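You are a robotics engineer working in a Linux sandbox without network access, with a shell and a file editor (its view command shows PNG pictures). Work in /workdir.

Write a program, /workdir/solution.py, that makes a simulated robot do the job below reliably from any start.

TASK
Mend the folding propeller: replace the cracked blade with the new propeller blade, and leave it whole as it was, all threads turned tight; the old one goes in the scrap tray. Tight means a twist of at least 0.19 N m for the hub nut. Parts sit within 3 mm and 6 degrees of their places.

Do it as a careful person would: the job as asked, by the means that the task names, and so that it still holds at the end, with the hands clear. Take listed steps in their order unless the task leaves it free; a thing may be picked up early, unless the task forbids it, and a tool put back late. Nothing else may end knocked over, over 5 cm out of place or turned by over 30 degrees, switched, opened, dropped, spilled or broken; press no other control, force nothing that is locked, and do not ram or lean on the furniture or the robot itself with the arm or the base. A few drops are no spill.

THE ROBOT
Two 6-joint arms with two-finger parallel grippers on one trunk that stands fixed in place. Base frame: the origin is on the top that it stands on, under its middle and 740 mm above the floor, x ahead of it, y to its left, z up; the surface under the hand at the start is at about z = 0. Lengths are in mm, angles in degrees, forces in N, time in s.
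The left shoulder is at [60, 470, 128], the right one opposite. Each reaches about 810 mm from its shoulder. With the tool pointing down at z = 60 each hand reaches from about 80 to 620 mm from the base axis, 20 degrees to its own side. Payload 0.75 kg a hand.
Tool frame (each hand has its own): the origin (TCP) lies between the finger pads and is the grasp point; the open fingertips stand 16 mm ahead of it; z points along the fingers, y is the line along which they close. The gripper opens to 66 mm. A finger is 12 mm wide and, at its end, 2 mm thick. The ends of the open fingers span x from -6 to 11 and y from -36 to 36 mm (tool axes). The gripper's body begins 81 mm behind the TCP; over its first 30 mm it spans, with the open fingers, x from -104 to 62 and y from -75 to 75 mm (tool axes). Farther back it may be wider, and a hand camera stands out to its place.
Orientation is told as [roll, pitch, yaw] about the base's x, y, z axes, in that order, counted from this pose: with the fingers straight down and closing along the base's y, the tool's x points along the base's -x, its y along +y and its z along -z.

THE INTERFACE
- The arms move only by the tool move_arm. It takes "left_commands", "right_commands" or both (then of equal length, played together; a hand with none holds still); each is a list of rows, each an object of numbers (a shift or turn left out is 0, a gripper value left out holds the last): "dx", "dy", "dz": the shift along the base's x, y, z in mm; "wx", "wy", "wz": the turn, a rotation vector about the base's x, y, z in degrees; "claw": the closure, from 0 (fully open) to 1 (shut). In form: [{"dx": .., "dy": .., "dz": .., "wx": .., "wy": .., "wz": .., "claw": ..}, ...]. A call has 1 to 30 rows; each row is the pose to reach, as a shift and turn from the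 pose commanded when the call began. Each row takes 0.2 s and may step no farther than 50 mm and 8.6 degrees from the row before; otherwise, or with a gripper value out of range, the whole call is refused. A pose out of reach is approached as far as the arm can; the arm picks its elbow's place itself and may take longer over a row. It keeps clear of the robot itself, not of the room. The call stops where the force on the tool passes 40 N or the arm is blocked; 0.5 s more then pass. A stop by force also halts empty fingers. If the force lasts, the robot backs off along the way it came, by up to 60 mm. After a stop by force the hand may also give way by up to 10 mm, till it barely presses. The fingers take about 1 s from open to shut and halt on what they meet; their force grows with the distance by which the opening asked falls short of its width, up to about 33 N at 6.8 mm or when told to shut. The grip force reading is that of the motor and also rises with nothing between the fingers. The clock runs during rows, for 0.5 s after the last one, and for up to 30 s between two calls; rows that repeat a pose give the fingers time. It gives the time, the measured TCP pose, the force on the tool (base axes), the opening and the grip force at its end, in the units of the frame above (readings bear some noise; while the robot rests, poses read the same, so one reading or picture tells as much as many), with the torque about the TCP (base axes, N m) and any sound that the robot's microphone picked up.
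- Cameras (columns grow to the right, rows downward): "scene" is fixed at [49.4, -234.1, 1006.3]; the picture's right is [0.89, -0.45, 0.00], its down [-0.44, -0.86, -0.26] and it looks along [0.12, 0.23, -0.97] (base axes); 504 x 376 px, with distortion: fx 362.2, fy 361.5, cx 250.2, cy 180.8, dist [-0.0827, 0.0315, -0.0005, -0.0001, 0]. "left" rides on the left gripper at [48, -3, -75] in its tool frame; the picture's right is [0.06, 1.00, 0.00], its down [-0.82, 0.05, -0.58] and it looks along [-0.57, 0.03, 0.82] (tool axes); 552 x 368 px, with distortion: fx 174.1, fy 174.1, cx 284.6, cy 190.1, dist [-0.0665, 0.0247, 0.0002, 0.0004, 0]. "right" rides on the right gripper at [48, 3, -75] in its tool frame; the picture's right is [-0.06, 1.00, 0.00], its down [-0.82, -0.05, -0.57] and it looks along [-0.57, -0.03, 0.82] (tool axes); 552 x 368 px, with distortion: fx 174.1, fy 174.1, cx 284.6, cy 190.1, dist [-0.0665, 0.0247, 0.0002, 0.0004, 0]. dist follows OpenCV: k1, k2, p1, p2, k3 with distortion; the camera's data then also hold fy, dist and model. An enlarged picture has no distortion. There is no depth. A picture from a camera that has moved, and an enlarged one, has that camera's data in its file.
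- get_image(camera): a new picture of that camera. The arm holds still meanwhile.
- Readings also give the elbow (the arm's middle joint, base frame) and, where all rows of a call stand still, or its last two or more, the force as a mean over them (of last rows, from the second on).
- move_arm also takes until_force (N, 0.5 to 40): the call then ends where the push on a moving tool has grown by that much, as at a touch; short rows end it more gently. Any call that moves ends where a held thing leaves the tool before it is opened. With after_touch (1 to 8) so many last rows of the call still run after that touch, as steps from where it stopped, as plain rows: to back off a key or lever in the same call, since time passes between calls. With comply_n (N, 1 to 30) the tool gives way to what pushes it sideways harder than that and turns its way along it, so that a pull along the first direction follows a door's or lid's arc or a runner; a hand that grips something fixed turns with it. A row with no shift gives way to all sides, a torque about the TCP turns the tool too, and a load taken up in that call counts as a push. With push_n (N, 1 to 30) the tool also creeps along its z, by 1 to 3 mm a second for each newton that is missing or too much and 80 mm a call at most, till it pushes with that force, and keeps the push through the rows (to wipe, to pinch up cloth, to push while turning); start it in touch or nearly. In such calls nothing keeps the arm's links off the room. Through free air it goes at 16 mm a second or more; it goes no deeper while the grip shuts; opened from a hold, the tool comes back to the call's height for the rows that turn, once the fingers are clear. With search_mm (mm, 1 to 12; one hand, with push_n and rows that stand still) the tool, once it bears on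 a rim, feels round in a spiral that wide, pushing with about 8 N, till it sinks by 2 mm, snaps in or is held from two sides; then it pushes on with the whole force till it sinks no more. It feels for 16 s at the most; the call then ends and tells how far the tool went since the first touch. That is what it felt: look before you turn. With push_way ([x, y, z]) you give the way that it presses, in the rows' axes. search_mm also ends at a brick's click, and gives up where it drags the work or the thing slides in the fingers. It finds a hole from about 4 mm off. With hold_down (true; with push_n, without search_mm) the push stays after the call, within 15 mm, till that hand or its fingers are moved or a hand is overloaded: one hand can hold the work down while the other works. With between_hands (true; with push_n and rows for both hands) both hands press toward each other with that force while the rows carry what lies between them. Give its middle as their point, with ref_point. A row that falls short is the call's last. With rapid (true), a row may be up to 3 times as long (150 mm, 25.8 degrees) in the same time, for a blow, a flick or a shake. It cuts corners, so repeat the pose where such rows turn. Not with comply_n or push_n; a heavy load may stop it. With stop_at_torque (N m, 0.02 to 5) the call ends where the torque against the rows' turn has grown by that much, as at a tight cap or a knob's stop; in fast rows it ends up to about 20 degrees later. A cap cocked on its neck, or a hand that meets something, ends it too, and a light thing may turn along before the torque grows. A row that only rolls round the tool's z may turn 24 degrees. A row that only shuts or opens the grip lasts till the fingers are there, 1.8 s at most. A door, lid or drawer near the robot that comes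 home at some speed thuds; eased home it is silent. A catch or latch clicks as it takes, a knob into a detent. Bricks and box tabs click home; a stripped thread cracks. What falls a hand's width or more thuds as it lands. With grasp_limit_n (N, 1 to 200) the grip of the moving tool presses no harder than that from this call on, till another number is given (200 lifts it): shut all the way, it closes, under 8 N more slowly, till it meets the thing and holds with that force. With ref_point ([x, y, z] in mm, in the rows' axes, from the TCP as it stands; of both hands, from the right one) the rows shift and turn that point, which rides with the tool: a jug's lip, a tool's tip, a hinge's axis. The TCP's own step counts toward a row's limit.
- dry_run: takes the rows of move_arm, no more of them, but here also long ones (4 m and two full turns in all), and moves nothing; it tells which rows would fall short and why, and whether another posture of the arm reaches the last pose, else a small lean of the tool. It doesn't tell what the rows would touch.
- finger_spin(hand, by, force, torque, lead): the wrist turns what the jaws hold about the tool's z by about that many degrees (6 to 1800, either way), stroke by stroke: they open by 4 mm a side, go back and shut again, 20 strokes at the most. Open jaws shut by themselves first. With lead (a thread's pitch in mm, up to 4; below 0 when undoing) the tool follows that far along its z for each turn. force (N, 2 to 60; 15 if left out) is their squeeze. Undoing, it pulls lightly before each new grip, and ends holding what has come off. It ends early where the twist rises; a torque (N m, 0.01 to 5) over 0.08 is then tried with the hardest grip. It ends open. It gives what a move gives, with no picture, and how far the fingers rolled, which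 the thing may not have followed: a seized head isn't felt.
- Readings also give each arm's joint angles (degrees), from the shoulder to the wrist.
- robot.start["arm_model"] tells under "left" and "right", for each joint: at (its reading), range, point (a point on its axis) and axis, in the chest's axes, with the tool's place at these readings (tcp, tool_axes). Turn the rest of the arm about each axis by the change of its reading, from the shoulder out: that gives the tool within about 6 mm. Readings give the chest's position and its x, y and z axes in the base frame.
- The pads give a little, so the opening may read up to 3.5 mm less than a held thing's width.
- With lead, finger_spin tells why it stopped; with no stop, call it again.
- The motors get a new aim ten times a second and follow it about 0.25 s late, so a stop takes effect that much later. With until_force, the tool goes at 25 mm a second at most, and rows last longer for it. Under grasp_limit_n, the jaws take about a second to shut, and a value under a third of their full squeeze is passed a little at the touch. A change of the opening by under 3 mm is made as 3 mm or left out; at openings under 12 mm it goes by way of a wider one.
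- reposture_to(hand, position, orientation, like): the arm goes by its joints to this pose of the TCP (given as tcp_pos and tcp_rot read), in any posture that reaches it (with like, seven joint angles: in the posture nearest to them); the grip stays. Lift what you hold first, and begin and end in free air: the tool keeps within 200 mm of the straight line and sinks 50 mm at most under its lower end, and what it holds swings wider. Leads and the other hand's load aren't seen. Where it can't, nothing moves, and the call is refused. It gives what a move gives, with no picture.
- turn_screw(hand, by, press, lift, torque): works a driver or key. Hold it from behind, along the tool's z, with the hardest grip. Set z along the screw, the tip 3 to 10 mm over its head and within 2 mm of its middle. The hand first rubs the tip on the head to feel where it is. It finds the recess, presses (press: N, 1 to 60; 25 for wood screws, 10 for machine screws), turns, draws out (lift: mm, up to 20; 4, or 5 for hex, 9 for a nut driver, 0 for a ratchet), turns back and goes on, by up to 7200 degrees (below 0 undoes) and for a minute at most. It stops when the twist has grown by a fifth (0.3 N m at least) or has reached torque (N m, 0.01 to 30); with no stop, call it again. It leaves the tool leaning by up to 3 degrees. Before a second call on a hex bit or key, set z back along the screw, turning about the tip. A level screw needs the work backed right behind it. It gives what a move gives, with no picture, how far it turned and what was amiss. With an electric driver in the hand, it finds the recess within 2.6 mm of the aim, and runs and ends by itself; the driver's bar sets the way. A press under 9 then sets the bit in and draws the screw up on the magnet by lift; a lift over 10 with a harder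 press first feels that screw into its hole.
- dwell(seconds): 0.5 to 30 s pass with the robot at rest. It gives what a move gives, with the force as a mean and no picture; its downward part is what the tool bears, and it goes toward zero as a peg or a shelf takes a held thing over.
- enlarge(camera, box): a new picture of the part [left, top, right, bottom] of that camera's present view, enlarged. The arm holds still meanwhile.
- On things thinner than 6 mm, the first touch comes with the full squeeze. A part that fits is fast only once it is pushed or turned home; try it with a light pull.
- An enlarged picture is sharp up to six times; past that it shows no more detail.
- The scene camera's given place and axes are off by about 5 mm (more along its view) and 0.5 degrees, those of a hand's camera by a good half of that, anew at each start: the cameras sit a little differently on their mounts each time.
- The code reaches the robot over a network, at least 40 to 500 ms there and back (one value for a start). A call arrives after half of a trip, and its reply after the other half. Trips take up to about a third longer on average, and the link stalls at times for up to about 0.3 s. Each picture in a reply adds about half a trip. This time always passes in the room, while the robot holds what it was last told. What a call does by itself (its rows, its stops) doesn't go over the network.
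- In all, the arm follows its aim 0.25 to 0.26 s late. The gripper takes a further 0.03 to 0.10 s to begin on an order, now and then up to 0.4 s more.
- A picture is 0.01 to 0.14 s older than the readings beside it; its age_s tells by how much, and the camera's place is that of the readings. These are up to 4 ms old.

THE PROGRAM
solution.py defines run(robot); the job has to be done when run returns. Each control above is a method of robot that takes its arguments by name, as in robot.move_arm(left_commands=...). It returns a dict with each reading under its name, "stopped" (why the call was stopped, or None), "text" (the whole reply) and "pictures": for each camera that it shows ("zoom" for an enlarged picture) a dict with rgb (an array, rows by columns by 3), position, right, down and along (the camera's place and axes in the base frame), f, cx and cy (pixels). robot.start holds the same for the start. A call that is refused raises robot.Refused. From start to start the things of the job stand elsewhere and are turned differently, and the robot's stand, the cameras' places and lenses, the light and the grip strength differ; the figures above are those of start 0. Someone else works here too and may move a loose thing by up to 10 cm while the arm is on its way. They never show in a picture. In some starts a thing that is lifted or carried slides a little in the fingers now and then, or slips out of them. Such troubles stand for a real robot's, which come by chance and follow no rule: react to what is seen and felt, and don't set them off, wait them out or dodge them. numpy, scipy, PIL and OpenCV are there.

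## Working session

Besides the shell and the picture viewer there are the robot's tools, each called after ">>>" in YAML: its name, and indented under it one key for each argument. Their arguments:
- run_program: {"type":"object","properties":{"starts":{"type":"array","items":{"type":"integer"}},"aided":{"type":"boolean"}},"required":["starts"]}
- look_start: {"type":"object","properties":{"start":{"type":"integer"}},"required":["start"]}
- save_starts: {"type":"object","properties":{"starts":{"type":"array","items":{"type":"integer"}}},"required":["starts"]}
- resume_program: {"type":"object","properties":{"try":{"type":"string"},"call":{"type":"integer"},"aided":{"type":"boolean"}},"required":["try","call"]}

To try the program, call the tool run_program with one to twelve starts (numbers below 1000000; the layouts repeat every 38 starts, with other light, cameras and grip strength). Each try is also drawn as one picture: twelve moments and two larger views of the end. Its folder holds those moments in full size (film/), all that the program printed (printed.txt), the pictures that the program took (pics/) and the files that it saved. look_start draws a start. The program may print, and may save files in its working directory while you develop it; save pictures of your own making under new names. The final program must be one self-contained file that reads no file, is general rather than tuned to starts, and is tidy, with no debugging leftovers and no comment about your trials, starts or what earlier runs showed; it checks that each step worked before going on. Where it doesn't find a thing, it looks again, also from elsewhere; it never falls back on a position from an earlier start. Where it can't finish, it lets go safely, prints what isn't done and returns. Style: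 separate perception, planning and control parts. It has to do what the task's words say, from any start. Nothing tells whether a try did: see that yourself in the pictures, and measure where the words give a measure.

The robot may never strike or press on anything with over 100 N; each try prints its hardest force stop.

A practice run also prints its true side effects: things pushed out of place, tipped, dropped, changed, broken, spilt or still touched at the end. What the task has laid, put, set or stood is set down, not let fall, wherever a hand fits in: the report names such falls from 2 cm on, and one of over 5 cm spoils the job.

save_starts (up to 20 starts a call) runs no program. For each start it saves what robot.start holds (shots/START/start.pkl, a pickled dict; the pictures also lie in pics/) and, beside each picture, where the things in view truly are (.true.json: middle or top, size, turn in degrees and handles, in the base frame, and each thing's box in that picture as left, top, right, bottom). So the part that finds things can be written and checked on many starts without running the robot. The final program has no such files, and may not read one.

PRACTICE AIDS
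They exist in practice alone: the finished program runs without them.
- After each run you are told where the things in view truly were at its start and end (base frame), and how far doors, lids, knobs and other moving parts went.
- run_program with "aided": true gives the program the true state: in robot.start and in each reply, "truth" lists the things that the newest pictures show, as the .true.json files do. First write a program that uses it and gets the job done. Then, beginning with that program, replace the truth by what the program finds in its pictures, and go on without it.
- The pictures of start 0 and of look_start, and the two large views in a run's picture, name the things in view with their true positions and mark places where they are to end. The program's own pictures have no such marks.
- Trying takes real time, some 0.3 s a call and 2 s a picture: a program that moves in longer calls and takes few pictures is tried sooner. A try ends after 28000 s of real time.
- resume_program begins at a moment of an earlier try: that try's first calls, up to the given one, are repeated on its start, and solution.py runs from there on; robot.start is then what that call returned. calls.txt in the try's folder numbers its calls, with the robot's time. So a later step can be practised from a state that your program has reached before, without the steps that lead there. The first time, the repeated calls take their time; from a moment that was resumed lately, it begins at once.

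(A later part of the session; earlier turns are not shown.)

```bash
cd /workdir; cat dev/p4_arm.py dev/p5_plan.py
```

```text
# ============================================================================
# Control: the arms
# ============================================================================

JOINT_PLAY = np.array([0.17, 1.1, 0.5, 0.17, 0.3, 0.27])
JOINT_SAG = np.array([0.0, -1.1, -0.4, 0.0, 0.0, 0.0])
JOINT_ERROR = np.array([1.0, 1.5, 1.5, 3.0, 3.0, 3.0])
FULL_OPENING = 66.0
ROW_KEYS = ("dx", "dy", "dz", "wx", "wy", "wz")


class Trouble(Exception):
    """A step did not work."""


class Chain:
    """An arm's kinematics, from the robot's own description."""

    def __init__(self, model, chest):
        self.used = [k for k, axis in enumerate(model["axis"]) if norm(axis) > 0.5]
        self.at = np.array(model["at"])[self.used]
        self.range = np.array(model["range"])[self.used]
        self.points = np.array(model["point"])[self.used] + chest
        self.axes = unit(np.array(model["axis"])[self.used])
        axes = Rotation.from_matrix(np.array(model["tool_axes"]).T).as_matrix()
        self.tool = pose(np.array(model["tcp"]) + chest, axes)
        self.shoulder = self.points[1]

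    def forward(self, joints):
        """The tool's pose and its change for one degree of each joint."""
        link, points, axes = np.eye(4), [], []
        for point, axis, rotation in zip(self.points, self.axes, turn(self.axes * (joints - self.at)[:, None])):
            points.append(carry(link, point))
            axes.append(link[:3, :3] @ axis)
            link = link @ pose(point - rotation @ point, rotation)
        tool, axes = link @ self.tool, np.array(axes)
        return tool, np.vstack([np.radians(np.cross(axes, tool[:3, 3] - points).T), axes.T])

    def solve(self, goal, joints):
        """The joint angles for a pose, from a nearby posture; None where it is out of reach."""
        for _ in range(40):
            tool, slopes = self.forward(joints)
            miss = gap(goal, tool)
            if norm(miss) < 0.003:
                inside = np.all((joints > self.range[:, 0]) & (joints < self.range[:, 1]))
                return joints if inside else None
            step = np.linalg.solve(slopes.T @ slopes + 1e-4 * np.eye(6), slopes.T @ miss)
            joints = joints + step / max(1.0, np.abs(step).max() / 15)
        return None

    def reach(self, goal):
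        """The joint angles for a pose, wherever the arm is now; None where it is out of reach."""
        swing = wrap(bearing(goal[:3, 3] - self.shoulder) - bearing(self.tool[:3, 3] - self.shoulder))
        twist = wrap(yaw_of(goal) - yaw_of(self.tool) - swing)
        return self.solve(goal, wrap(self.at + np.r_[swing * self.axes[0, 2], np.zeros(4), twist * self.axes[5, 2]]))


class Link:
    """The robot and its newest readings."""

    def __init__(self, robot):
        self.robot, self.readings = robot, robot.start

    def call(self, name, **arguments):
        try:
            reply = getattr(self.robot, name)(**arguments)
        except self.robot.Refused as refusal:
            raise Trouble(f"{name} was refused: {refusal}") from refusal
        if "left_tcp_pos" in reply:
            self.readings = reply
        return reply

    def look(self, camera):
        return View(self.call("get_image", camera=camera)["pictures"][camera])

    def look_closer(self, camera, wide, points):
        """An enlarged view of the part of a wide view that holds these points."""
        spots = wide.pixels(np.asarray(points, float))
        low, high = spots.min(0), spots.max(0)
        half = wide.size / 2 * np.clip(((high - low) / wide.size).max(), 1 / 6, 0.9)
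        middle = np.clip((low + high) / 2, half, wide.size - half)
        box = [int(v) for v in (*(middle - half), *(middle + half))]
        view = View(self.call("enlarge", camera=camera, box=box)["pictures"]["zoom"])
        view.camera = wide.camera
        return view


class Arm:
    """Moves one hand by its true pose, allowing for the joints' play and for the errors of their readings."""

    def __init__(self, link, side):
        self.link, self.side = link, side
        self.sign = 1 if side == "left" else -1
        self.chain = Chain(link.readings["arm_model"][side], np.array(link.readings["chest position"]))
        self.sag, self.joint_error, self.tool_error = JOINT_SAG, np.zeros(6), np.zeros(6)
        self.aim = self.mount = None

    def reading(self, name):
        return self.link.readings[f"{self.side}_{name}"]

    @property
    def read_pose(self):
        rotation = Rotation.from_euler("xyz", self.reading("tcp_rot"), degrees=True).as_matrix()
        return pose(self.reading("tcp_pos"), rotation @ FINGERS_DOWN)

    @property
    def joints(self):
        rough = np.array(self.reading("joint angles"))[self.chain.used]
        fine = self.chain.solve(self.read_pose, rough)
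        return rough if fine is None else fine

    @property
    def pose(self):
        return stepped(self.chain.forward(self.joints + self.joint_error)[0], self.tool_error)

    @property
    def opening(self):
        return self.reading("gripper_width")

    def set_true_pose(self, true):
        """Takes a measured pose of the tool as the truth, and puts the readings' error down to the joints."""
        joints = self.joints
        tool, slopes = self.chain.forward(joints)
        scale = np.array([2.0, 2.0, 2.0, 0.3, 0.3, 0.3])
        slopes = slopes / scale[:, None]
        self.joint_error = np.linalg.solve(slopes.T @ slopes + np.diag(JOINT_ERROR ** -2.0),
                                           slopes.T @ (gap(true, tool) / scale))
        self.tool_error = gap(true, self.chain.forward(joints + self.joint_error)[0])

    def joints_along(self, poses):
        """The joint readings at which the tool is truly at these poses."""
        joints, path = self.joints + self.joint_error, []
        for goal in poses:
            joints = self.chain.solve(stepped(goal, -self.tool_error), joints)
            if joints is None:
                raise Trouble(f"the {self.side} hand cannot reach {np.round(goal[:3, 3])}")
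            path.append(joints - self.joint_error)
        return path

    def anchor(self):
        """Commands outright the aim that keeps the hand where it is, so that the aim is known from here on."""
        self.aim = self.chain.forward(self.joints + self.sag)[0]
        angles = Rotation.from_matrix(self.aim[:3, :3] @ FINGERS_DOWN).as_euler("xyz", degrees=True)
        self.link.call("reposture_to", hand=self.side, position=self.aim[:3, 3].tolist(),
                       orientation=angles.tolist(), like=self.reading("joint angles"))

    def row(self, aim, opening=None):
        row = dict(zip(ROW_KEYS, map(float, gap(aim, self.aim))))
        return row if opening is None else {**row, "claw": float(1 - min(opening / FULL_OPENING, 1))}

    def send(self, aims, openings=None, **options):
        """Commands these poses, and these openings of the jaws, one a row."""
        rows = [self.row(*step) for step in zip(aims, openings or [None] * len(aims))]
        stopped = self.link.call("move_arm", **{f"{self.side}_commands": rows}, **options)["stopped"]
        if stopped:
            self.anchor()
            raise Trouble(f"the {self.side} arm was stopped: {stopped}")
        self.aim = aims[-1]

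    def play(self, path, free=True):
        """Follows a path of joint readings. Each joint's aim leads it by its play, in the way it has to go.

        A free move, one that touches nothing, also shows how far the joints sag under their aims."""
        start = previous = self.joints
        aimed = self.chain.solve(self.aim, start)
        lead, aims = np.zeros(6) if aimed is None else aimed - start - self.sag, []
        for joints in path:
            limit = np.maximum(JOINT_PLAY, np.abs(lead) * (lead * (joints - previous) >= 0))
            lead = np.clip(lead + (joints - previous) * JOINT_PLAY / 0.04, -limit, limit)
            aims.append(self.chain.forward(joints + self.sag + lead)[0])
            previous = joints
        self.send(aims)
        if free:
            now = self.joints
            lead = lead + previous - now
            slid = (np.abs(now - start) > 0.25) & (np.abs(previous - start) > 0.1) & (lead * (now - start) > 0)
            limit = JOINT_PLAY * np.where(slid, 1.15, 2.0)
            self.sag = self.sag + lead - np.clip(lead, -limit, limit)

    def move(self, *goals, pace=25.0, free=True):
        """Goes through the poses in straight lines, at pace mm a row, and eases into the last one."""
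        poses = line_through([self.pose, *goals], pace, min(6.0, pace / 2))
        poses.insert(-1, stepped(poses[-1], gap(poses[-2], poses[-1]) / 4))
        path = self.joints_along(poses[1:])
        for piece in np.array_split(path, int(np.ceil(len(path) / 30))):
            self.play(piece, free)

    def settle(self, goal, within=0.6, point=(0, 0, 16), angle=0.6, tries=6):
        """Nudges the joints till a point of the tool is where the goal has it. Tells whether it got there."""
        point = pose(point)
        allowed = np.array([within, within, 1.5 * within, angle, angle, angle])
        for attempt in range(tries + 1):
            now = self.pose
            miss = gap(goal @ point, now @ point) / allowed
            if max(norm(miss[:2]), abs(miss[2]), norm(miss[3:5]), abs(miss[5])) < 1:
                return True
            if attempt == tries:
                return False
            joints = self.joints
            slopes = self.chain.forward(joints + self.joint_error)[1]
            slopes[:3] += np.radians(np.cross(slopes[3:].T, now[:3, :3] @ point[:3, 3]).T)
            self.play([joints + fewest_joints(slopes / allowed[:, None], miss)])

    def slack_aim(self, goal=None):
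        """The aim that lies in the middle of the joints' play, with the tool at the goal or where it is."""
        joints = self.joints if goal is None else self.joints_along([goal])[0]
        return self.chain.forward(joints + self.sag)[0]

    def open_to(self, opening):
        self.send([self.aim], [opening])

    def shut(self, force=200):
        self.send([self.aim] * 2, [0.0] * 2, grasp_limit_n=force)

    def look(self):
        view = self.link.look(self.side)
        if self.mount is None:
            self.mount = inverse(self.read_pose) @ view.camera
        view.camera = self.pose @ self.mount
        return view

    def hide_fingers(self, view):
        for edge in finger_edges(max(self.opening, 0.0)):
            spots = view.pixels(carry(view.camera @ inverse(self.mount), edge))
            far = [spots[k] + 900 * unit(spots[k] - spots[j]) for k, j in ((0, 1), (-1, -2))]
            view.hide(np.vstack([spots, far]), margin=1 + view.focal[0] / 300)

    def gauge_camera(self, wide):
        """Measures how the camera sits on the hand, by the fingers in a view."""
        edges = finger_edges(self.opening)
        tool = wide.camera @ inverse(self.mount)
        views = [wide, self.link.look_closer(self.side, wide, carry(tool, np.vstack(edges)))]
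        found = fit([view.within(tool) for view in views], [Contour(edge, "dark", "light", 0.7) for edge in edges],
                    pose(), [3, 3, 3, 0.3, 0.3, 0.3], 8)
        log('mount', gap(found.pose, pose()), found.support, found.count); keep('mount', views[1].within(tool), ([Contour(edge, "dark", "light", 0.7) for edge in edges], found.pose))  #DBG
        if found.support > 0.35:
            self.mount = inverse(found.pose) @ self.mount
            wide.camera = tool @ self.mount
        return found.support > 0.35


def fewest_joints(slopes, miss):
    """A joint step that takes most of the miss away and stirs as few joints as it can: each may stick or jump."""
    scatter = np.sum((slopes * np.array([0.07, 0.15, 0.13, 0.07, 0.09, 0.09])) ** 2, 0)
    best_cost, best = np.inf, None
    for choice in range(1, 64):
        used = [k for k in range(6) if choice >> k & 1]
        step = np.zeros(6)
        step[used] = np.linalg.lstsq(slopes[:, used], miss, rcond=None)[0]
        cost = norm(slopes @ step - miss) ** 2 + 0.5 * scatter[used].sum() + 0.02 * norm(step) ** 2
        if cost < best_cost:
            best_cost, best = cost, step
    return best



# ============================================================================
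# Planning: which hand takes a part and how, by which way, and to where
# ============================================================================

CARRY_HEIGHT = 135.0
PAD = np.array([3.5, 0.0, 14.0])
HAND_OUTLINE = np.array([(x, y, -81) for x, y in [(-104, 0), (-98, 35), (-55, 62), (-25, 75), (25, 75), (62, 45), (80, 0)]
                         for y in (y, -y)], float)


def strain(arm, tool):
    """How near the ends of its joints' ranges an arm is at a pose: 0 at ease, infinite out of reach."""
    joints = arm.chain.reach(tool)
    if joints is None:
        return np.inf
    return max(55 - joints[2], 0) ** 2 / 100 + max(abs(joints[5]) - 120, 0) ** 2 / 200


def facing(part, place, yaw):
    """Of the poses in which a part looks the same, the one nearest to this yaw."""
    twist = yaw - yaw_of(place)
    return place @ flat_pose((0, 0, 0), twist - (wrap(twist, part.period) if part.period else 0))


def grips(part):
    """The tool's poses on a part, each with a price. A blade may be taken from either end, and at a slant."""
    upright = tool_pose(part.grip)
    if part.period != 360:
        return [(0.0, upright)]
    return [(flip / 180 + slant / 5, upright @ pose(PAD, turn(flip * Z) @ turn(-slant * Y)) @ pose(-PAD))
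            for flip in (0, 180) for slant in (0, 8, 15)]


def plan_grip(arms, part, *stops):
    """The arm and the grip that take a part most easily to all stops; each stop is a choice of poses."""
    def cost(arm, grip, place):
        return sum(strain(arm, tool) for tool in (place @ grip, at_height(place @ grip, CARRY_HEIGHT))) / 2

    options = [(price + sum(min(cost(arm, grip, place) for place in stop) for stop in stops), arm, grip)
               for arm in arms for price, grip in grips(part)]
    price, arm, grip = min(options, key=lambda option: option[0])
    log('grip', part.name, arm.side, six(grip), price)  #DBG
    if np.isinf(price):
        raise Trouble(f"no hand can take the {part.name} to its place")
    return arm, grip


def plan_route(arm, room, start, goal, load):
    """The price and the waypoints of the clearest level way between two poses; load is in the tool's frame."""
    first, last = arm.chain.reach(start), arm.chain.reach(goal)
    if first is None or last is None:
        return np.inf, [goal]
    midway = arm.chain.forward((first + last) / 2)[0][:3, :3]
    if norm(gap(goal, start)[3:]) < 120:
        midway = stepped(start, gap(goal, start) / 2)[:3, :3]
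    a, b = start[:3, 3], goal[:3, 3]
    outline, options = np.vstack([HAND_OUTLINE, load]), []
    for corner in ((a + b) / 2, np.r_[a[0], b[1:]], np.r_[b[0], a[1], b[2]]):
        for route in ([pose(corner, midway), goal],
                      [pose(a, midway), pose(a, goal[:3, :3]), pose(corner, goal[:3, :3]), goal],
                      [pose(corner, start[:3, :3]), pose(b, start[:3, :3]), pose(b, midway), goal]):
            line = line_through([start, *route], 20, 8)
            price = len(line) / 10 + room.intrusion(np.vstack([carry(tool, outline) for tool in line]))
            options.append((price + max(strain(arm, tool) for tool in [*line[::4], *route]), route))
    return min(options, key=lambda option: option[0])


def plan_parking(arm, bench, part):
    """A pose on the bare table, near the stand and clear of the other parts, at which a part can wait."""
    grip = tool_pose(part.grip)
    seat = bench.stand @ part.seat
    others = [other.pose[:2, 3] for other in bench.parts
              if other is not part and other.pose is not None and not other.mounted]
    ends = np.array([(x, 0, 0) for x in (-22, 0, 22)]) * (part.period > 0)
    options = []
    for x in (*range(-150, -80, 15), *range(90, 220, 15)):
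        for y in range(-240, 241, 20):
            place = bench.stand @ at_height(shifted(part.seat, (x, y, 0)), 0)
            space = bench.room.space(carry(place, ends)).min()
            if space > 35 and all(norm(place[:2, 3] - other) > 78 for other in others):
                swept = [carry(tool, HAND_OUTLINE) for tool in line_through([seat @ grip, place @ grip], 20, 8)]
                price = np.hypot(x, y) / 20 + max(48 - space, 0) / 2 + bench.room.intrusion(np.vstack(swept))
                options.append((price, place))
    options = [(price + strain(arm, at_height(place @ grip, CARRY_HEIGHT)), place)
               for price, place in sorted(options, key=lambda option: option[0])[:60]]
    price, place = min(options, key=lambda option: option[0], default=(np.inf, None))
    if np.isinf(price):
        raise Trouble(f"there is no room to put the {part.name} down")
    log('parking', part.name, six(inverse(bench.stand) @ place), price)  #DBG
    return place


def tray_places(tray):
    """The two poses in which a blade lies along the middle of the tray."""
    return [tray @ flat_pose(TRAY_FLOOR * Z, yaw) @ pose(-BLADE_MIDDLE * X) for yaw in (0, 180)]
```

```bash
cd /workdir; cat dev/p6_skills.py
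```

```text
# ============================================================================
# Control: what a hand can do
# ============================================================================

HUB_OUTLINE = lathe([(33, 38), (14, 85)])
STROKE = 143.0
DOUBLE_STROKE_LEAD = 2 * STROKE / 360 * THREAD_PITCH
# Twists as the wrist reads them, in N m; its own friction adds about 0.05.
SNUG_TWIST, ENOUGH_TWIST, FULL_TWIST = 0.16, 0.29, 0.34


class Hand(Arm):
    """An arm with its camera at the bench. 'load' is the part that it holds, 'held' that part's pose in the tool."""

    def __init__(self, link, side, bench):
        super().__init__(link, side)
        self.bench, self.load, self.held = bench, None, None
        self.home_yaw = -90.0 * self.sign
        self.rest_pose = tool_pose((330, 470 * self.sign, 270))

    # --- Seeing ---

    def see(self, *close):
        """A wide view, and an enlarged one of each set of points."""
        wide = self.look()
        views = [wide] + [self.link.look_closer(self.side, wide, points) for points in close]
        for view in views:
            self.hide_fingers(view)
        return views

    def past_load(self, view):
        for body in self.load.bodies if self.load else []:
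            view = view.without(carry(self.load_pose, body))
        return view

    def take_bearing(self, views, guess=None):
        """Corrects the hand's pose, and the views' cameras, by the stand's landmarks."""
        stand, shape = self.bench.stand, self.bench.landmarks()
        clear = [self.past_load(view) for view in views]
        near, far = ([3, 3, 3, 1, 1, 1], 5), ([15, 15, 15, 4, 4, 4], 14)
        for spread, reach in (near, far) if guess is None else (far,):
            found = fit(clear, shape, stand if guess is None else guess, spread, reach)
            log('bearing', gap(stand @ inverse(found.pose) @ self.pose, self.pose), found.support, found.count, found.doubt); keep('bearing', clear[-1], (shape, found.pose))  #DBG
            if found.count > 70 and found.support > 0.3:
                correction = stand @ inverse(found.pose)
                self.set_true_pose(correction @ self.pose)
                for view in views:
                    view.camera = correction @ view.camera
                return
        raise Trouble(f"the {self.side} hand does not see the stand")

    @property
    def load_pose(self):
        return self.pose @ self.held

    def has_grip(self):
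        return -4.0 < self.opening - self.load.width < 3.0

    def check_grip(self):
        if not self.has_grip():
            raise Trouble(f"the {self.load.name} is not in the fingers")

    def measure_load(self, views):
        """Measures how the part lies in the fingers."""
        self.check_grip()
        views = [view.within(self.pose) for view in views]
        found = self.load.fit(views, self.held, [3, 1, 3, 1, 4 if self.load.period else 1.5, 1], 5)
        log('load', self.load.name, six(found.pose), gap(found.pose, self.held), found.support, found.count, found.doubt); keep('load', views[-1], (self.load.shape, found.pose)); truth(self.load.name)  #DBG
        if found.support < 0.2:
            raise Trouble(f"the {self.load.name} is not seen in the fingers")
        self.held = found.pose

    def load_outline(self):
        return carry(self.load_pose, self.load.bodies[0])

    def study_hub(self):
        """Takes a close bearing at the hub, and measures the load if there is one."""
        outline = carry(self.bench.stand, HUB_OUTLINE)
        views = self.see(np.vstack([outline, self.load_outline()]) if self.load else outline)
        if self.load:
            self.measure_load(views)
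        self.take_bearing(views)
        return views

    def measure_seat(self, part, views, *heights):
        """A part's pose on the stand, if it is on its pin or shaft near one of these heights; else None."""
        seat = self.bench.stand @ part.seat
        fits = [part.fit(views, at_height(seat, height), [0.3, 0.3, 4, 0.7, 0.7, 2], 5) for height in heights]
        found = max(fits, key=lambda found: found.count)
        log('seat', part.name, heights, gap(found.pose, at_height(seat, 0)), found.support, found.count); keep('seat', views[-1], (part.shape, found.pose))  #DBG
        return found.pose if found.support > 0.2 and norm(gap(found.pose, seat)[:2]) < 2.5 else None

    def spot(self, part):
        """Finds a part below the hand, near where it was. Tells whether it has kept its place."""
        view = self.bench.clear(self.see()[0], part)
        keep('clear', view)  #DBG
        found = find_part(view, part, part.pose[:3, 3], 170 if part.period == 360 else 130)
        if found is None:
            raise Trouble(f"the {part.name} is not where it was")
        was, part.pose = part.pose, facing(part, found, yaw_of(part.pose))
        return norm(gap(part.pose, was)[:2]) < 20 and norm(gap(part.pose, was)[3:]) < 15

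    def look_over(self, part):
        self.open_to(FULL_OPENING)
        middle = carry(part.pose, part.points.mean(0))
        self.travel(tool_pose((*middle[:2], CARRY_HEIGHT), self.home_yaw))
        self.spot(part)

    def look_on_stand(self, part):
        """Tells whether a part is on its pin or shaft, and notes how high."""
        self.open_to(FULL_OPENING)
        self.travel(self.over_stand(0, part.seat[1, 3], CARRY_HEIGHT + 10))
        self.take_bearing(self.see())
        place = self.measure_seat(part, self.study_hub(), *np.arange(part.seat[2, 3], part.mouth, 6.0))
        if place is not None:
            self.bench.mount(part, max(place[2, 3], part.seat[2, 3]))
        return place is not None

    # --- Going about ---

    def travel(self, goal, height=CARRY_HEIGHT):
        """Rises clear of the things on the table, goes over the goal by the clearest way, and sinks to it."""
        start = self.pose
        if norm(gap(goal, start)[:2]) < 15 and norm(gap(goal, start)[3:]) < 20:
            return self.move(goal, pace=12)
        ends = [at_height(p, max(p[2, 3], height)) for p in (start, goal)]
        route = plan_route(self, self.bench.room, *ends, self.load_points())[1] if self.bench.room else ends[1:]
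        self.move(ends[0], *route, goal)

    def load_points(self):
        return carry(self.held, self.load.points[::6]) if self.load else np.zeros((0, 3))

    def retire(self):
        if norm(gap(self.rest_pose, self.pose)[:3]) > 40:
            self.travel(self.rest_pose)

    def over_stand(self, x, y, z):
        return self.bench.stand @ tool_pose((x, y, z), self.home_yaw)

    def come_free(self):
        """After a trouble: keeps a load that is free and firmly held, else opens; then rises straight up."""
        self.anchor()
        part = self.load
        if part and (part.mounted or not self.has_grip()):
            self.load, part.lost = None, True
            part.pose = self.pose @ self.held
        if not self.load and self.opening < FULL_OPENING - 4:
            self.open_to(max(self.opening, part.width if part else 0) + 14)
        if self.pose[2, 3] < CARRY_HEIGHT - 5:
            self.move(at_height(self.pose, CARRY_HEIGHT), pace=4, free=False)

    # --- Taking and leaving ---

    def grasp(self, part, grip):
        """Comes down on a part from close above and shuts the fingers on it."""
        goal = part.pose @ grip
        self.move(shifted(goal, 12 * Z), pace=10)
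        self.settle(shifted(goal, 12 * Z), 1.5, angle=1.0, tries=2)
        self.move(goal, pace=4)
        self.settle(goal, 1.0, angle=1.0, tries=4)
        self.close_on(part)

    def close_on(self, part):
        self.send([self.slack_aim()])
        self.load, self.held = part, inverse(self.pose) @ part.pose
        self.shut()
        self.held = inverse(self.pose) @ part.pose
        self.held[1, 3] = 0.0
        st(self, 'shut on ' + part.name)  #DBG
        self.check_grip()

    def release(self):
        """Opens the fingers round the load, and notes where it was left."""
        part = self.load
        part.pose, self.load = self.load_pose, None
        self.send([self.slack_aim()])
        self.open_to(part.width + 16)
        self.move(shifted(self.pose, 35 * Z), pace=8)

    def take_from_stand(self, part, grip):
        self.open_to(part.width + 18)
        above = shifted(part.pose @ grip, 32 * Z)
        self.travel(at_height(above, max(above[2, 3], CARRY_HEIGHT)))
        self.take_bearing(self.see())
        self.move(above, pace=12)
        self.study_hub()
        self.grasp(part, grip)
        self.lift_off()

    def lift_off(self):
        """Draws the load straight up, off its pin or shaft."""
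        part = self.load
        self.move(shifted(self.pose, (part.mouth + 4 - self.load_pose[2, 3]) * Z), pace=3, free=False)
        st(self, 'lifted')  #DBG
        part.mounted = False
        self.study_hub()
        if self.load_pose[2, 3] < part.mouth - 1:
            raise Trouble(f"the {part.name} did not come off")

    def take_from_table(self, part, grip):
        self.open_to(FULL_OPENING)
        part.lost = True
        for _ in range(3):
            self.travel(shifted(part.pose @ grip, 65 * Z))
            if self.spot(part):
                break
        self.open_to(part.width + 20)
        self.move(shifted(part.pose @ grip, 30 * Z), pace=10)
        views = self.see(carry(part.pose, 1.6 * part.bodies[0]))
        found = part.fit(views, part.pose, [4, 4, 3, 1.5, 1.5, 3], 7)
        log('close', part.name, six(found.pose), gap(found.pose, part.pose), found.support, found.count, found.doubt); keep('close', views[-1], (part.shape, found.pose))  #DBG
        if found.support < 0.4:
            raise Trouble(f"the {part.name} is not where it was")
        part.pose = found.pose
        self.grasp(part, grip)
        part.lost = False
        self.move(shifted(self.pose, 20 * Z), pace=5, free=False)
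        self.measure_load(self.see(self.load_outline()))

    def put_down(self, place):
        self.travel(shifted(place, 25 * Z) @ inverse(self.held))
        self.measure_load(self.see(self.load_outline()))
        self.move(shifted(place, 6 * Z) @ inverse(self.held), pace=8)
        self.move(shifted(place, -2.5 * Z) @ inverse(self.held), pace=2.5, free=False)
        st(self, 'down')  #DBG
        self.check_grip()
        self.release()

    def spot_tray(self):
        """Carries the blade to beside the tray, where it does not hide it. Tells where the tray is, or None."""
        start, tray = at_height(self.pose, CARRY_HEIGHT), self.bench.tray
        goals = [at_height(place @ pose((-55, side, 0)) @ inverse(self.held), CARRY_HEIGHT)
                 for place in tray_places(tray) if np.isfinite(strain(self, place @ inverse(self.held)))
                 for side in (-70, 70)]
        if not goals:
            raise Trouble("the scrap tray is out of reach")
        self.travel(min(goals, key=lambda goal: plan_route(self, self.bench.room, start, goal, self.load_points())[0]))
        return find_tray(self.past_load(self.see()[0]), tray[:3, 3], 130)

    # --- Fitting ---

    def holding_at(self, height, offset=(0, 0)):
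        """The tool's pose that has the load over its seat, with its underside at this height."""
        seat = shifted(at_height(self.load.seat, height), (*offset, 0))
        return self.bench.stand @ seat @ inverse(self.held)

    def load_miss(self, height, offset=(0, 0)):
        return gap(self.holding_at(height, offset) @ self.held, self.load_pose)

    def line_up(self, height, offset):
        for _ in range(4):
            self.settle(self.holding_at(height, offset), 0.4, self.held[:3, 3], 0.8)
            self.study_hub()
            miss = self.load_miss(height, offset)
            log('line up', miss)  #DBG
            if norm(miss[:2]) < 0.6 and abs(miss[2]) < 1.5 and norm(miss[3:]) < 2:
                return

    def slide_on(self):
        """Brings the load over its pin or shaft, and some millimetres down it."""
        part = self.load
        self.travel(self.holding_at(SHAFT_TOP + 14))
        self.study_hub()
        self.move(self.holding_at(part.mouth + 6), pace=6)
        self.study_hub()
        for offset in [(0, 0), (0, 0), (0, 1), (0, -1), (1, 0), (-1, 0)]:
            self.move(self.holding_at(part.mouth + 2.5, offset), pace=2)
            self.line_up(part.mouth + 2.5, offset)
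            self.move(self.holding_at(part.mouth - 5, offset), pace=1.2, free=False)
            self.study_hub()
            miss = self.load_miss(part.mouth - 5)
            st(self, 'slid'); log('   miss', miss)  #DBG
            if miss[2] > -2.5 and norm(miss[:2]) < 3:
                return
            self.move(self.holding_at(part.mouth + 4), pace=2, free=False)
        raise Trouble(f"the {part.name} does not go on")

    def press_home(self, height, most):
        """Pushes the load down to this height, aiming up to 'most' mm beyond it."""
        for beyond in np.arange(2, most + 1, 3):
            self.move(self.holding_at(height - beyond), pace=2, free=False)
            st(self, 'pressed'); log('   miss', self.load_miss(height))  #DBG
            self.check_grip()
            if self.load_pose[2, 3] < height + 1.2 and (most < 10 or self.link.readings.get("heard")):
                return
        if self.load_pose[2, 3] > height + 2.5:
            raise Trouble(f"the {self.load.name} does not go down to its seat")

    def check_seat(self, part, height, slack):
        """Makes sure that a part that was let go sits at this height, within the slack, and points the right way."""
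        part.lost = True
        place = self.measure_seat(part, self.study_hub(), height)
        if place is None or abs(place[2, 3] - height) > slack or abs(gap(place, self.bench.stand @ part.seat)[5]) > 4:
            raise Trouble(f"the {part.name} is not on its seat")
        self.bench.mount(part, height)
        part.lost = False

    # --- Turning the nut ---

    def nut_grip(self, rise=0.0):
        return self.over_stand(0, 0, self.nut_height + self.bench.nut.grip[2] + rise)

    @property
    def nut_height(self):
        return self.bench.nut.pose[2, 3]

    def rolled(self, aim, angle):
        """An aim with the wrist rolled this far, in the way in which it has room."""
        return aim @ flat_pose((0, 0, 0), -self.sign * angle)

    def straddle_nut(self):
        """Puts the open fingers round the nut, on its axis."""
        self.open_to(self.bench.nut.width + 18)
        self.travel(self.nut_grip(30))
        self.study_hub()
        self.move(self.nut_grip(1), pace=5)
        self.follow_nut(0.0)

    def follow_nut(self, rise):
        """Measures the nut's height, which has changed by about this much, and brings the fingers level with it."""
        nut = self.bench.nut
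        place = self.measure_seat(nut, self.study_hub(), np.clip(self.nut_height + rise, NUT_SEAT, THREAD_START))
        if place is None:
            raise Trouble("the hub nut is not seen on the shaft")
        self.bench.mount(nut, place[2, 3])
        self.settle(self.nut_grip(), 2.0, angle=1.2, tries=3)

    def spin_nut(self, way):
        """Two quick strokes on the nut; way is +1 to undo it, -1 to run it down. Tells how far it rose."""
        start, opened = self.nut_height, self.bench.nut.width + 10
        aim = self.slack_aim(self.nut_grip(way * DOUBLE_STROKE_LEAD / 2))
        self.send([aim])
        out = [self.rolled(aim, STROKE * k / 6) for k in range(7)]
        shut_out = way == self.sign
        aims = out + out[::-1] if shut_out else out[1:] + out[::-1] + out[:1]
        openings = [0.0] * 7 + [opened] * 7 if shut_out else [opened] * 6 + [0.0] * 7 + [opened]
        self.send(aims * 2, openings * 2)
        st(self, 'strokes')  #DBG
        self.follow_nut(way * DOUBLE_STROKE_LEAD)
        return self.nut_height - start

    def twist_nut(self):
        """One slow clockwise stroke, which ends once the nut is tight. Tells the hardest twist that it held."""
        opened, aim = self.bench.nut.width + 10, self.slack_aim(self.nut_grip())
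        start, end = (STROKE, 0.0) if self.sign > 0 else (0.0, STROKE)
        self.send([aim] + [self.rolled(aim, start * k / 6) for k in range(1, 7)], [opened] * 7)
        self.shut()
        angle, twists = start, [0.0, 0.0]
        while angle != end and min(twists[-2:]) < FULL_TWIST:
            step = 14.0 if max(twists[-2:]) < SNUG_TWIST else 4.0 if twists[-1] < FULL_TWIST else 1.0
            angle += np.clip(end - angle, -step, step)
            self.send([self.rolled(aim, angle)] * 2)
            twists.append(self.reading("torque")[2])
            if max(twists) > ENOUGH_TWIST and max(twists[-3:]) < max(twists) - 0.05:
                break
        log('twists', np.array(twists), 'w', self.opening)  #DBG
        self.open_to(opened)
        self.send([self.rolled(aim, angle * k / 6) for k in range(5, -1, -1)])
        self.follow_nut(-abs(angle - start) / 360 * THREAD_PITCH)
        return max(map(min, zip(twists, twists[1:])))

    def unscrew(self):
        self.straddle_nut()
        for _ in range(14):
            if self.spin_nut(1) < DOUBLE_STROKE_LEAD / 2 and self.nut_height > THREAD_START - 1.2:
                return
        raise Trouble("the hub nut does not come loose")

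    def screw_tight(self):
        self.straddle_nut()
        for _ in range(14):
            if self.nut_height < NUT_SEAT + 1.1:
                break
            self.spin_nut(-1)
        else:
            raise Trouble("the hub nut does not run down")
        for _ in range(6):
            if self.twist_nut() > ENOUGH_TWIST and self.nut_height < NUT_SEAT + 1.0:
                return
        raise Trouble("the hub nut does not come tight")
```

```bash
cd /workdir; cat dev/p7_job.py dev/dbg.py; cat dev/replay.py; ls runs | tail -40
```

```text
# ============================================================================
# The job
# ============================================================================

LOOKOUTS = [(200, 150, 230), (200, 380, 230)]


class Job:
    def __init__(self, robot):
        self.link, self.bench = Link(robot), Bench()
        self.hands = [Hand(self.link, side, self.bench) for side in ("left", "right")]
        self.fitter = None

    def use(self, hand):
        """Clears the table of the other hand."""
        for other in self.hands:
            if other is not hand:
                other.retire()
        return hand

    def nearest(self, place):
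        return min(self.hands, key=lambda hand: norm(hand.chain.shoulder - place[:3, 3]) - 20 * hand.sign)

    def hunt(self, what, finder, hands=None):
        """Looks for a thing with the scene camera, and then with the hands from several places."""
        self.use(None)
        found = finder(self.link.look("scene"))
        for hand in hands or self.hands:
            for x, y, z in LOOKOUTS:
                if found is None:
                    self.use(hand).travel(tool_pose((x, y * hand.sign, z), hand.home_yaw))
                    found = finder(hand.past_load(hand.see()[0]))
        if found is None:
            raise Trouble(f"the {what} is not to be seen")
        return found

    def survey(self):
        bench, seats = self.bench, [blade_seat(1), blade_seat(-1)]
        for hand in self.hands:
            hand.anchor()
            hand.open_to(FULL_OPENING)
        self.use(None)
        self.link.call("dwell", seconds=0.5)
        for hand in self.hands:
            hand.look()
        scene = self.link.look("scene")
        keep('scene', scene)  #DBG
        bench.stand = self.hunt("stand", lambda view: find_stand(view, seats, *WORK_AREA, np.arange(-88, 90, 4.0)))
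        for part, seat in zip((bench.good, bench.cracked), seats):
            part.seat = seat
            bench.mount(part)
        found = fit([scene], bench.landmarks(), bench.stand, [10, 10, 3, 0.5, 0.5, 4], 8)
        log('scene fit', six(found.pose), found.support)  #DBG
        if found.support > 0.3:
            bench.stand = flat_pose(found.pose[:3, 3] * (1, 1, 0), yaw_of(found.pose))
        self.fitter = self.nearest(bench.stand)
        for part, z in ((bench.bar, BAR_SEAT), (bench.nut, NUT_SEAT), (bench.spinner, NUT_SEAT)):
            part.seat = flat_pose((0, 0, z), self.fitter.home_yaw)
        for part in (bench.good, bench.cracked, bench.bar, bench.nut, bench.spinner):
            bench.mount(part)
        views, marks = [scene], np.zeros(2)
        for hand in sorted(self.hands, key=lambda hand: hand is self.fitter):
            self.use(hand).travel(hand.over_stand(0, 70 * hand.sign, 185))
            view = hand.look()
            hand.gauge_camera(view)
            hand.hide_fingers(view)
            guess = find_stand(view, seats, bench.stand[:3, 3], 60, yaw_of(bench.stand) + np.arange(-10, 11, 2.0))
            hand.take_bearing([view], bench.stand if guess is None else guess)
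            hand.take_bearing([view])
            views.append(view)
            for k, seat in enumerate(seats):
                place = bench.stand @ seat
                close = self.link.look_closer(hand.side, view, carry(place, WING_BODY[4:].reshape(-1, 3)))
                hand.hide_fingers(close)
                mark = blemish(close, place)
                log('blemish', k, mark); keep(f'wing{k}', close, ([], place))  #DBG
                marks[k] += mark or 0.0
        bad = int(np.argmax(marks))
        bench.good.seat, bench.cracked.seat, bench.new.seat = seats[1 - bad], seats[bad], seats[bad]
        bench.mount(bench.good)
        bench.mount(bench.cracked)
        columns = [(np.zeros(3), 45.0)] + [(hand.chain.shoulder, 95.0) for hand in self.hands]
        bench.room = Room(views, bench.stand, columns)
        cv2.imwrite('room.png', np.hstack([bench.room.bare * 3, bench.room.depth * 3]).clip(0, 255).astype(np.uint8))  #DBG

    def holder(self, part):
        return next((hand for hand in self.hands if hand.load is part), None)

    def locate(self, part):
        """Finds a part whose place is in doubt: on the stand, near where it was, or anywhere on the table."""
        bench = self.bench
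        part.mounted = False
        if part.pose is not None:
            if norm(gap(part.pose, bench.stand @ part.seat)[:2]) < 25 and self.use(self.fitter).look_on_stand(part):
                part.lost = False
                return
            try:
                self.use(self.nearest(part.pose)).look_over(part)
                part.lost = False
                return
            except Trouble as trouble:
                print(f"Looking further: {trouble}.")
        part.pose = self.hunt(part.name, lambda view: find_part(bench.clear(view, part), part, *WORK_AREA))
        self.use(self.nearest(part.pose)).look_over(part)
        part.lost = False

    def take(self, part, places):
        """Gives the hand that holds a part; first takes it, by a grip that serves for one of these places."""
        if not self.holder(part):
            if part.lost or part.pose is None:
                self.locate(part)
            if part.period == 360:
                hand, grip = plan_grip(self.hands, part, [part.pose], places)
            else:
                hand, grip = self.fitter, tool_pose(part.grip)
                part.pose = facing(part, part.pose, yaw_of(self.bench.stand @ part.seat))
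            if not part.mounted:
                self.use(hand).take_from_table(part, grip)
            elif part is self.bench.nut:
                self.use(hand).unscrew()
                hand.close_on(part)
                hand.lift_off()
            else:
                self.use(hand).take_from_stand(part, grip)
        return self.use(self.holder(part))

    def set_aside(self, part):
        hand = self.take(part, [])
        hand.put_down(plan_parking(hand, self.bench, part))

    def find_tray(self):
        self.bench.tray = self.hunt("scrap tray", lambda view: find_tray(view, *WORK_AREA), self.hands[::-1])

    def scrap(self):
        bench, part = self.bench, self.bench.cracked
        if not self.holder(part):
            self.find_tray()
        hand = self.take(part, tray_places(bench.tray))
        for _ in range(4):
            was, bench.tray = bench.tray, self.use(hand).spot_tray()
            if bench.tray is None:
                self.find_tray()
            elif norm(gap(bench.tray, was)[:2]) < 40:
                break
        hand.put_down(min(tray_places(bench.tray), key=lambda place: norm(gap(place, hand.load_pose)[3:])))
        part.lost = True
        hand.open_to(FULL_OPENING)
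        hand.travel(at_height(part.pose @ pose(-30 * X) @ inverse(hand.held), CARRY_HEIGHT + 30))
        view = hand.see()[0]
        tray, found = find_tray(view, bench.tray[:3, 3], 130), part.fit([view], part.pose, [5, 5, 3, 2, 2, 3], 10)
        log('in tray', six(found.pose), gap(found.pose, part.pose), found.support, found.count); keep('intray', view, (part.shape, found.pose))  #DBG
        if tray is None or found.support < 0.4 or not in_tray(tray, found.pose):
            raise Trouble("the cracked blade is not seen in the tray")
        bench.tray, part.pose, part.lost = tray, found.pose, False

    def fit_part(self, part, height, push, slack):
        """Puts a part on the stand at this height. push: how far the aim may go beyond; slack: the miss allowed."""
        hand = self.take(part, [self.bench.stand @ part.seat])
        hand.slide_on()
        hand.press_home(height, push)
        hand.release()
        hand.check_seat(part, height, slack)

    def steps(self):
        bench = self.bench
        return [("look the propeller over", self.survey),
                ("take the spinner off", lambda: self.set_aside(bench.spinner)),
                ("take the hub nut off", lambda: self.set_aside(bench.nut)),
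                ("take the clamp bar off", lambda: self.set_aside(bench.bar)),
                ("put the cracked blade in the scrap tray", self.scrap),
                ("fit the new blade", lambda: self.fit_part(bench.new, BLADE_SEAT, 5, 5.0)),
                ("fit the clamp bar", lambda: self.fit_part(bench.bar, BAR_SEAT, 8, 1.5)),
                ("start the hub nut", lambda: self.fit_part(bench.nut, THREAD_START, 5, 2.0)),
                ("turn the hub nut tight", lambda: self.use(self.fitter).screw_tight()),
                ("press the spinner on", lambda: self.fit_part(bench.spinner, NUT_SEAT, 20, 1.5))]

    def attempt(self, name, step):
        """Tries a step a few times. Tells whether it worked."""
        for _ in range(5):
            try:
                step()
                return True
            except Trouble as trouble:
                print(f"Could not {name}: {trouble}.")
                log('TROUBLE', trouble, _T[0]); truth('')  #DBG
            for hand in self.hands:
                try:
                    hand.come_free()
                except Trouble as trouble:
                    print(f"While backing away: {trouble}.")
        return False

    def let_go(self):
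        for hand in self.hands:
            if hand.load:
                self.use(hand).put_down(plan_parking(hand, self.bench, hand.load))

    def run(self):
        steps = self.steps()
        log('=====', steps[0][0], _T[0])  #DBG
        while steps and self.attempt(*steps[0]):
            steps.pop(0)
            log('=====', steps[0][0] if steps else 'end', _T[0])  #DBG
        self.attempt("let go", self.let_go)
        self.attempt("clear the hands", lambda: self.use(None))
        print("Not done: " + "; ".join(name for name, _ in steps) + "." if steps else "The propeller is mended.")


def run(robot):
    robot = Rec(robot)  #DBG
    Job(robot).run()
import pickle, os, glob, json, time, traceback
np.set_printoptions(precision=2, suppress=True, linewidth=170)
_LOG=open('log.txt','w'); _N=[0]; _REC=[]; _L=[None]; _T=[0.0]
REPLAY=None
KEEP=True
def log(*a):
    _LOG.write(f"#{_N[0]} "+' '.join(f'{x:.2f}' if isinstance(x,(float,np.floating)) else str(x) for x in a)+'\n'); _LOG.flush()
def six(p):
    R=p[:3,:3]
    if R[2,2]<0: R=R@FINGERS_DOWN
    return np.r_[p[:3,3],Rotation.from_matrix(R).as_euler('xyz',degrees=True)]
def _pack(r):
    r=dict(r); r['pictures']={k:{**v,'rgb':cv2.imencode('.png',np.asarray(v['rgb'],np.uint8))[1].tobytes()} for k,v in (r.get('pictures') or {}).items()}
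    return r
def _unpack(r):
    r=dict(r); r['pictures']={k:{**v,'rgb':cv2.imdecode(np.frombuffer(v['rgb'],np.uint8),1)} for k,v in (r.get('pictures') or {}).items()}
    return r
class Rec:
    def __init__(self,robot):
        self.robot=robot; self.old=[]; self.Refused=robot.Refused
        self.start=robot.start
        if REPLAY:
            old=pickle.load(open(f'/workdir/runs/{REPLAY[0]}/rec.pkl','rb'))
            self.start=_unpack(old[0][2]); self.old=old[1:REPLAY[1]+1]
        _REC.append(('start',{},_pack(self.start))); _L[0]=self.start
    def __getattr__(self,name):
        def f(**kw):
            if self.old:
                n,k,r=self.old.pop(0); assert n==name,(n,name,_N[0])
                r=_unpack(r)
            else:
                try: r=getattr(self.robot,name)(**kw)
                except self.Refused as e:
                    log('REFUSED',name,e); raise
            _N[0]+=1; _L[0]=r; _REC.append((name,kw,_pack(r))); _T[0]=r.get('time',_T[0])
            if r.get('stopped'): log('STOPPED',name,r['stopped'][:110])
            for l in r['text'].split('\n'):
                if l.startswith('heard'): log(l)
            return r
        return f
def st(a,tag=''):
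    log(tag,a.side,six(a.pose),'F',a.reading('force'),'T',a.reading('torque'),'w',a.opening,'g',a.reading('grasp_force'),'t',_T[0])
def truth(*names):
    for t in _L[0].get('truth') or []:
        if 'centre' in t and any(n in t['name'] for n in names): log('   truth',t['name'],t['centre'],t['yaw'],t['tilt'])
def extra(r): log('   text:',' | '.join(l for l in r['text'].split('\n') if not l.startswith(('left','right','chest','time'))))
def keep(tag,view,*items):
    if not KEEP: return
    im=np.clip(view.image,0,255).astype(np.uint8)[:,:,::-1].copy()
    im[view.hidden>0]=im[view.hidden>0]*0.7+np.array([40,0,0])
    v=copy.copy(view); v.image=np.clip(v.image,0,255).astype(np.uint8)
    if KEEP==2 or KEEP is True: pickle.dump((v.__dict__,[p for s,p in items]),open(f'v{_N[0]:03d}_{tag}.pkl','wb'))
    for shape,place in items:
        for c in shape:
            pts=c.outline(carry(inverse(place),view.camera[:3,3]))[0]
            if len(pts):
                for u in view.pixels(carry(place,pts))[::2]:
                    if abs(u).max()<2000: cv2.circle(im,tuple(np.round(u*8).astype(int)),5,(255,0,255),-1,cv2.LINE_AA,3)
    cv2.imwrite(f'v{_N[0]:03d}_{tag}.png',im)
def done(): pickle.dump(_REC,open('rec.pkl','wb'))

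_run=run
def run(robot):
    try: _run(robot)
    except Exception:
        log(traceback.format_exc()); print(traceback.format_exc())
    finally: done()
# usage: replay.py RUN upto [solution] [hookfile]
import sys,os
os.makedirs('/tmp/rp',exist_ok=True); os.chdir('/tmp/rp')
RUN,N=sys.argv[1],int(sys.argv[2])
src=sys.argv[3] if len(sys.argv)>3 and sys.argv[3]!='-' else f'/workdir/runs/{RUN}/solution.py'
exec(compile(open(src).read(),src,'exec'))
REPLAY=(RUN,N); KEEP=False
class End(BaseException): pass
class Stub:
    class Refused(Exception): pass
    start=None
    def __getattr__(s,n):
        def f(**k): raise End()
        return f
def done(): pass
if len(sys.argv)>4: exec(open(sys.argv[4]).read())
try: run(Stub())
except End: pass
003_start4
004_start4
005_start4
006_start3
006_start34
007_start3
007_start34
008_start3
009_start3
010_start3
011_start3
012_start3
013_start3
014_start3
015_start3
016_start3
017_start3
017_start34
018_start28
018_start3
018_start34
018_start8
019_start28
019_start3
019_start34
019_start8
020_start8
021_start0
021_start1
021_start10
021_start2
021_start28
021_start3
021_start33
021_start34
021_start5
021_start6
021_start7
021_start9
```

```bash
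cd /workdir; ls runs/021_start1 | grep -v '^v' ; cat runs/021_start1/printed.txt | tail -30; grep -E "parking|TROUBLE|=====" runs/021_start1/log.txt | head -40; grep -h parking runs/021_*/log.txt
```

```text
calls.txt
film
film.png
log.txt
pics
printed.txt
rec.pkl
room.png
solution.py
Could not press the spinner on: the left hand cannot reach [234. -76. 135.].
Could not press the spinner on: the left hand cannot reach [236. -70. 141.].
Could not press the spinner on: the left hand cannot reach [236. -69. 141.].
Could not press the spinner on: the left hand cannot reach [236. -69. 141.].
Could not press the spinner on: the left hand cannot reach [236. -70. 141.].
Not done: press the spinner on.
#0 ===== look the propeller over 0.00
#22 ===== take the spinner off 30.40
#38 parking spinner [ 90.   0.   0.   0.   0. -90.] 4.50
#46 ===== take the hub nut off 57.40
#94 parking hub nut [ 90.  80.   0.   0.   0. -90.] 6.02
#102 ===== take the clamp bar off 160.20
#120 parking clamp bar [165.  40.   0.   0.   0. -90.] 8.49
#128 ===== put the cracked blade in the scrap tray 190.20
#162 ===== fit the new blade 236.70
#209 ===== fit the clamp bar 301.30
#297 ===== start the hub nut 376.30
#333 ===== turn the hub nut tight 412.60
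#411 ===== press the spinner on 534.80
#416 TROUBLE the left hand cannot reach [234. -76. 135.] 542.10
#425 TROUBLE the left hand cannot reach [236. -70. 141.] 564.90
#432 TROUBLE the left hand cannot reach [236. -69. 141.] 578.50
#439 TROUBLE the left hand cannot reach [236. -69. 141.] 592.10
#446 TROUBLE the left hand cannot reach [236. -70. 141.] 605.50
#40 parking spinner [-90.   0.   0.   0.   0.  90.] 4.50
#100 parking hub nut [90.  0.  0.  0.  0. 90.] 4.50
#126 parking clamp bar [-90. -80.   0.   0.   0.  90.] 6.02
#38 parking spinner [ 90.   0.   0.   0.   0. -90.] 4.50
#94 parking hub nut [ 90.  80.   0.   0.   0. -90.] 6.02
#120 parking clamp bar [165.  40.   0.   0.   0. -90.] 8.49
#39 parking spinner [-90.   0.   0.   0.   0.  90.] 4.50
#95 parking hub nut [-90. -80.   0.   0.   0.  90.] 6.02
#120 parking clamp bar [-90. 100.   0.   0.   0.  90.] 6.73
#37 parking spinner [ 90.   0.   0.   0.   0. -90.] 4.50
#93 parking hub nut [ 90.  80.   0.   0.   0. -90.] 6.02
#119 parking clamp bar [-90. 120.   0.   0.   0. -90.] 7.50
#218 parking cracked blade [ 90. -86.   0.   0.   0. -90.] 10.90
#38 parking spinner [-90.   0.   0.   0.   0. -90.] 4.50
#94 parking hub nut [-90. -80.   0.   0.   0. -90.] 6.02
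#116 parking clamp bar [-90.  80.   0.   0.   0. -90.] 6.02
#35 parking spinner [-90.  -0.   0.   0.   0. -90.] 4.50
#95 parking hub nut [ 90.   0.   0.   0.   0. -90.] 4.50
#119 parking clamp bar [-90. -80.   0.   0.   0. -90.] 6.02
#38 parking spinner [-90.   0.   0.   0.   0.  90.] 4.50
#95 parking hub nut [90.  0.  0.  0.  0. 90.] 4.50
#118 parking clamp bar [-90. -80.   0.   0.   0.  90.] 6.02
#38 parking spinner [90.  0.  0.  0.  0. 90.] 4.50
#98 parking hub nut [-90.   0.   0.   0.   0.  90.] 4.50
#120 parking clamp bar [-90. -80.   0.   0.   0.  90.] 6.02
#39 parking spinner [ 90.   0.   0.   0.   0. -90.] 4.50
#95 parking hub nut [ 90.  80.   0.   0.   0. -90.] 6.02
#118 parking clamp bar [-90. 120.   0.   0.   0. -90.] 7.50
#37 parking spinner [ 90.   0.   0.   0.   0. -90.] 4.50
#93 parking hub nut [-90.  20.   0.   0.   0. -90.] 4.61
#115 parking clamp bar [ 90. -80.   0.   0.   0. -90.] 6.02
#39 parking spinner [-90.   0.   0.   0.   0. -90.] 4.50
#96 parking hub nut [ 90.  20.   0.   0.   0. -90.] 4.61
#117 parking clamp bar [-90.  80.   0.   0.   0. -90.] 6.02
#37 parking spinner [-90.   0.   0.   0.   0. -90.] 4.50
#93 parking hub nut [ 90.   0.   0.   0.   0. -90.] 4.52
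#117 parking clamp bar [-90.  80.   0.   0.   0. -90.] 6.02
```

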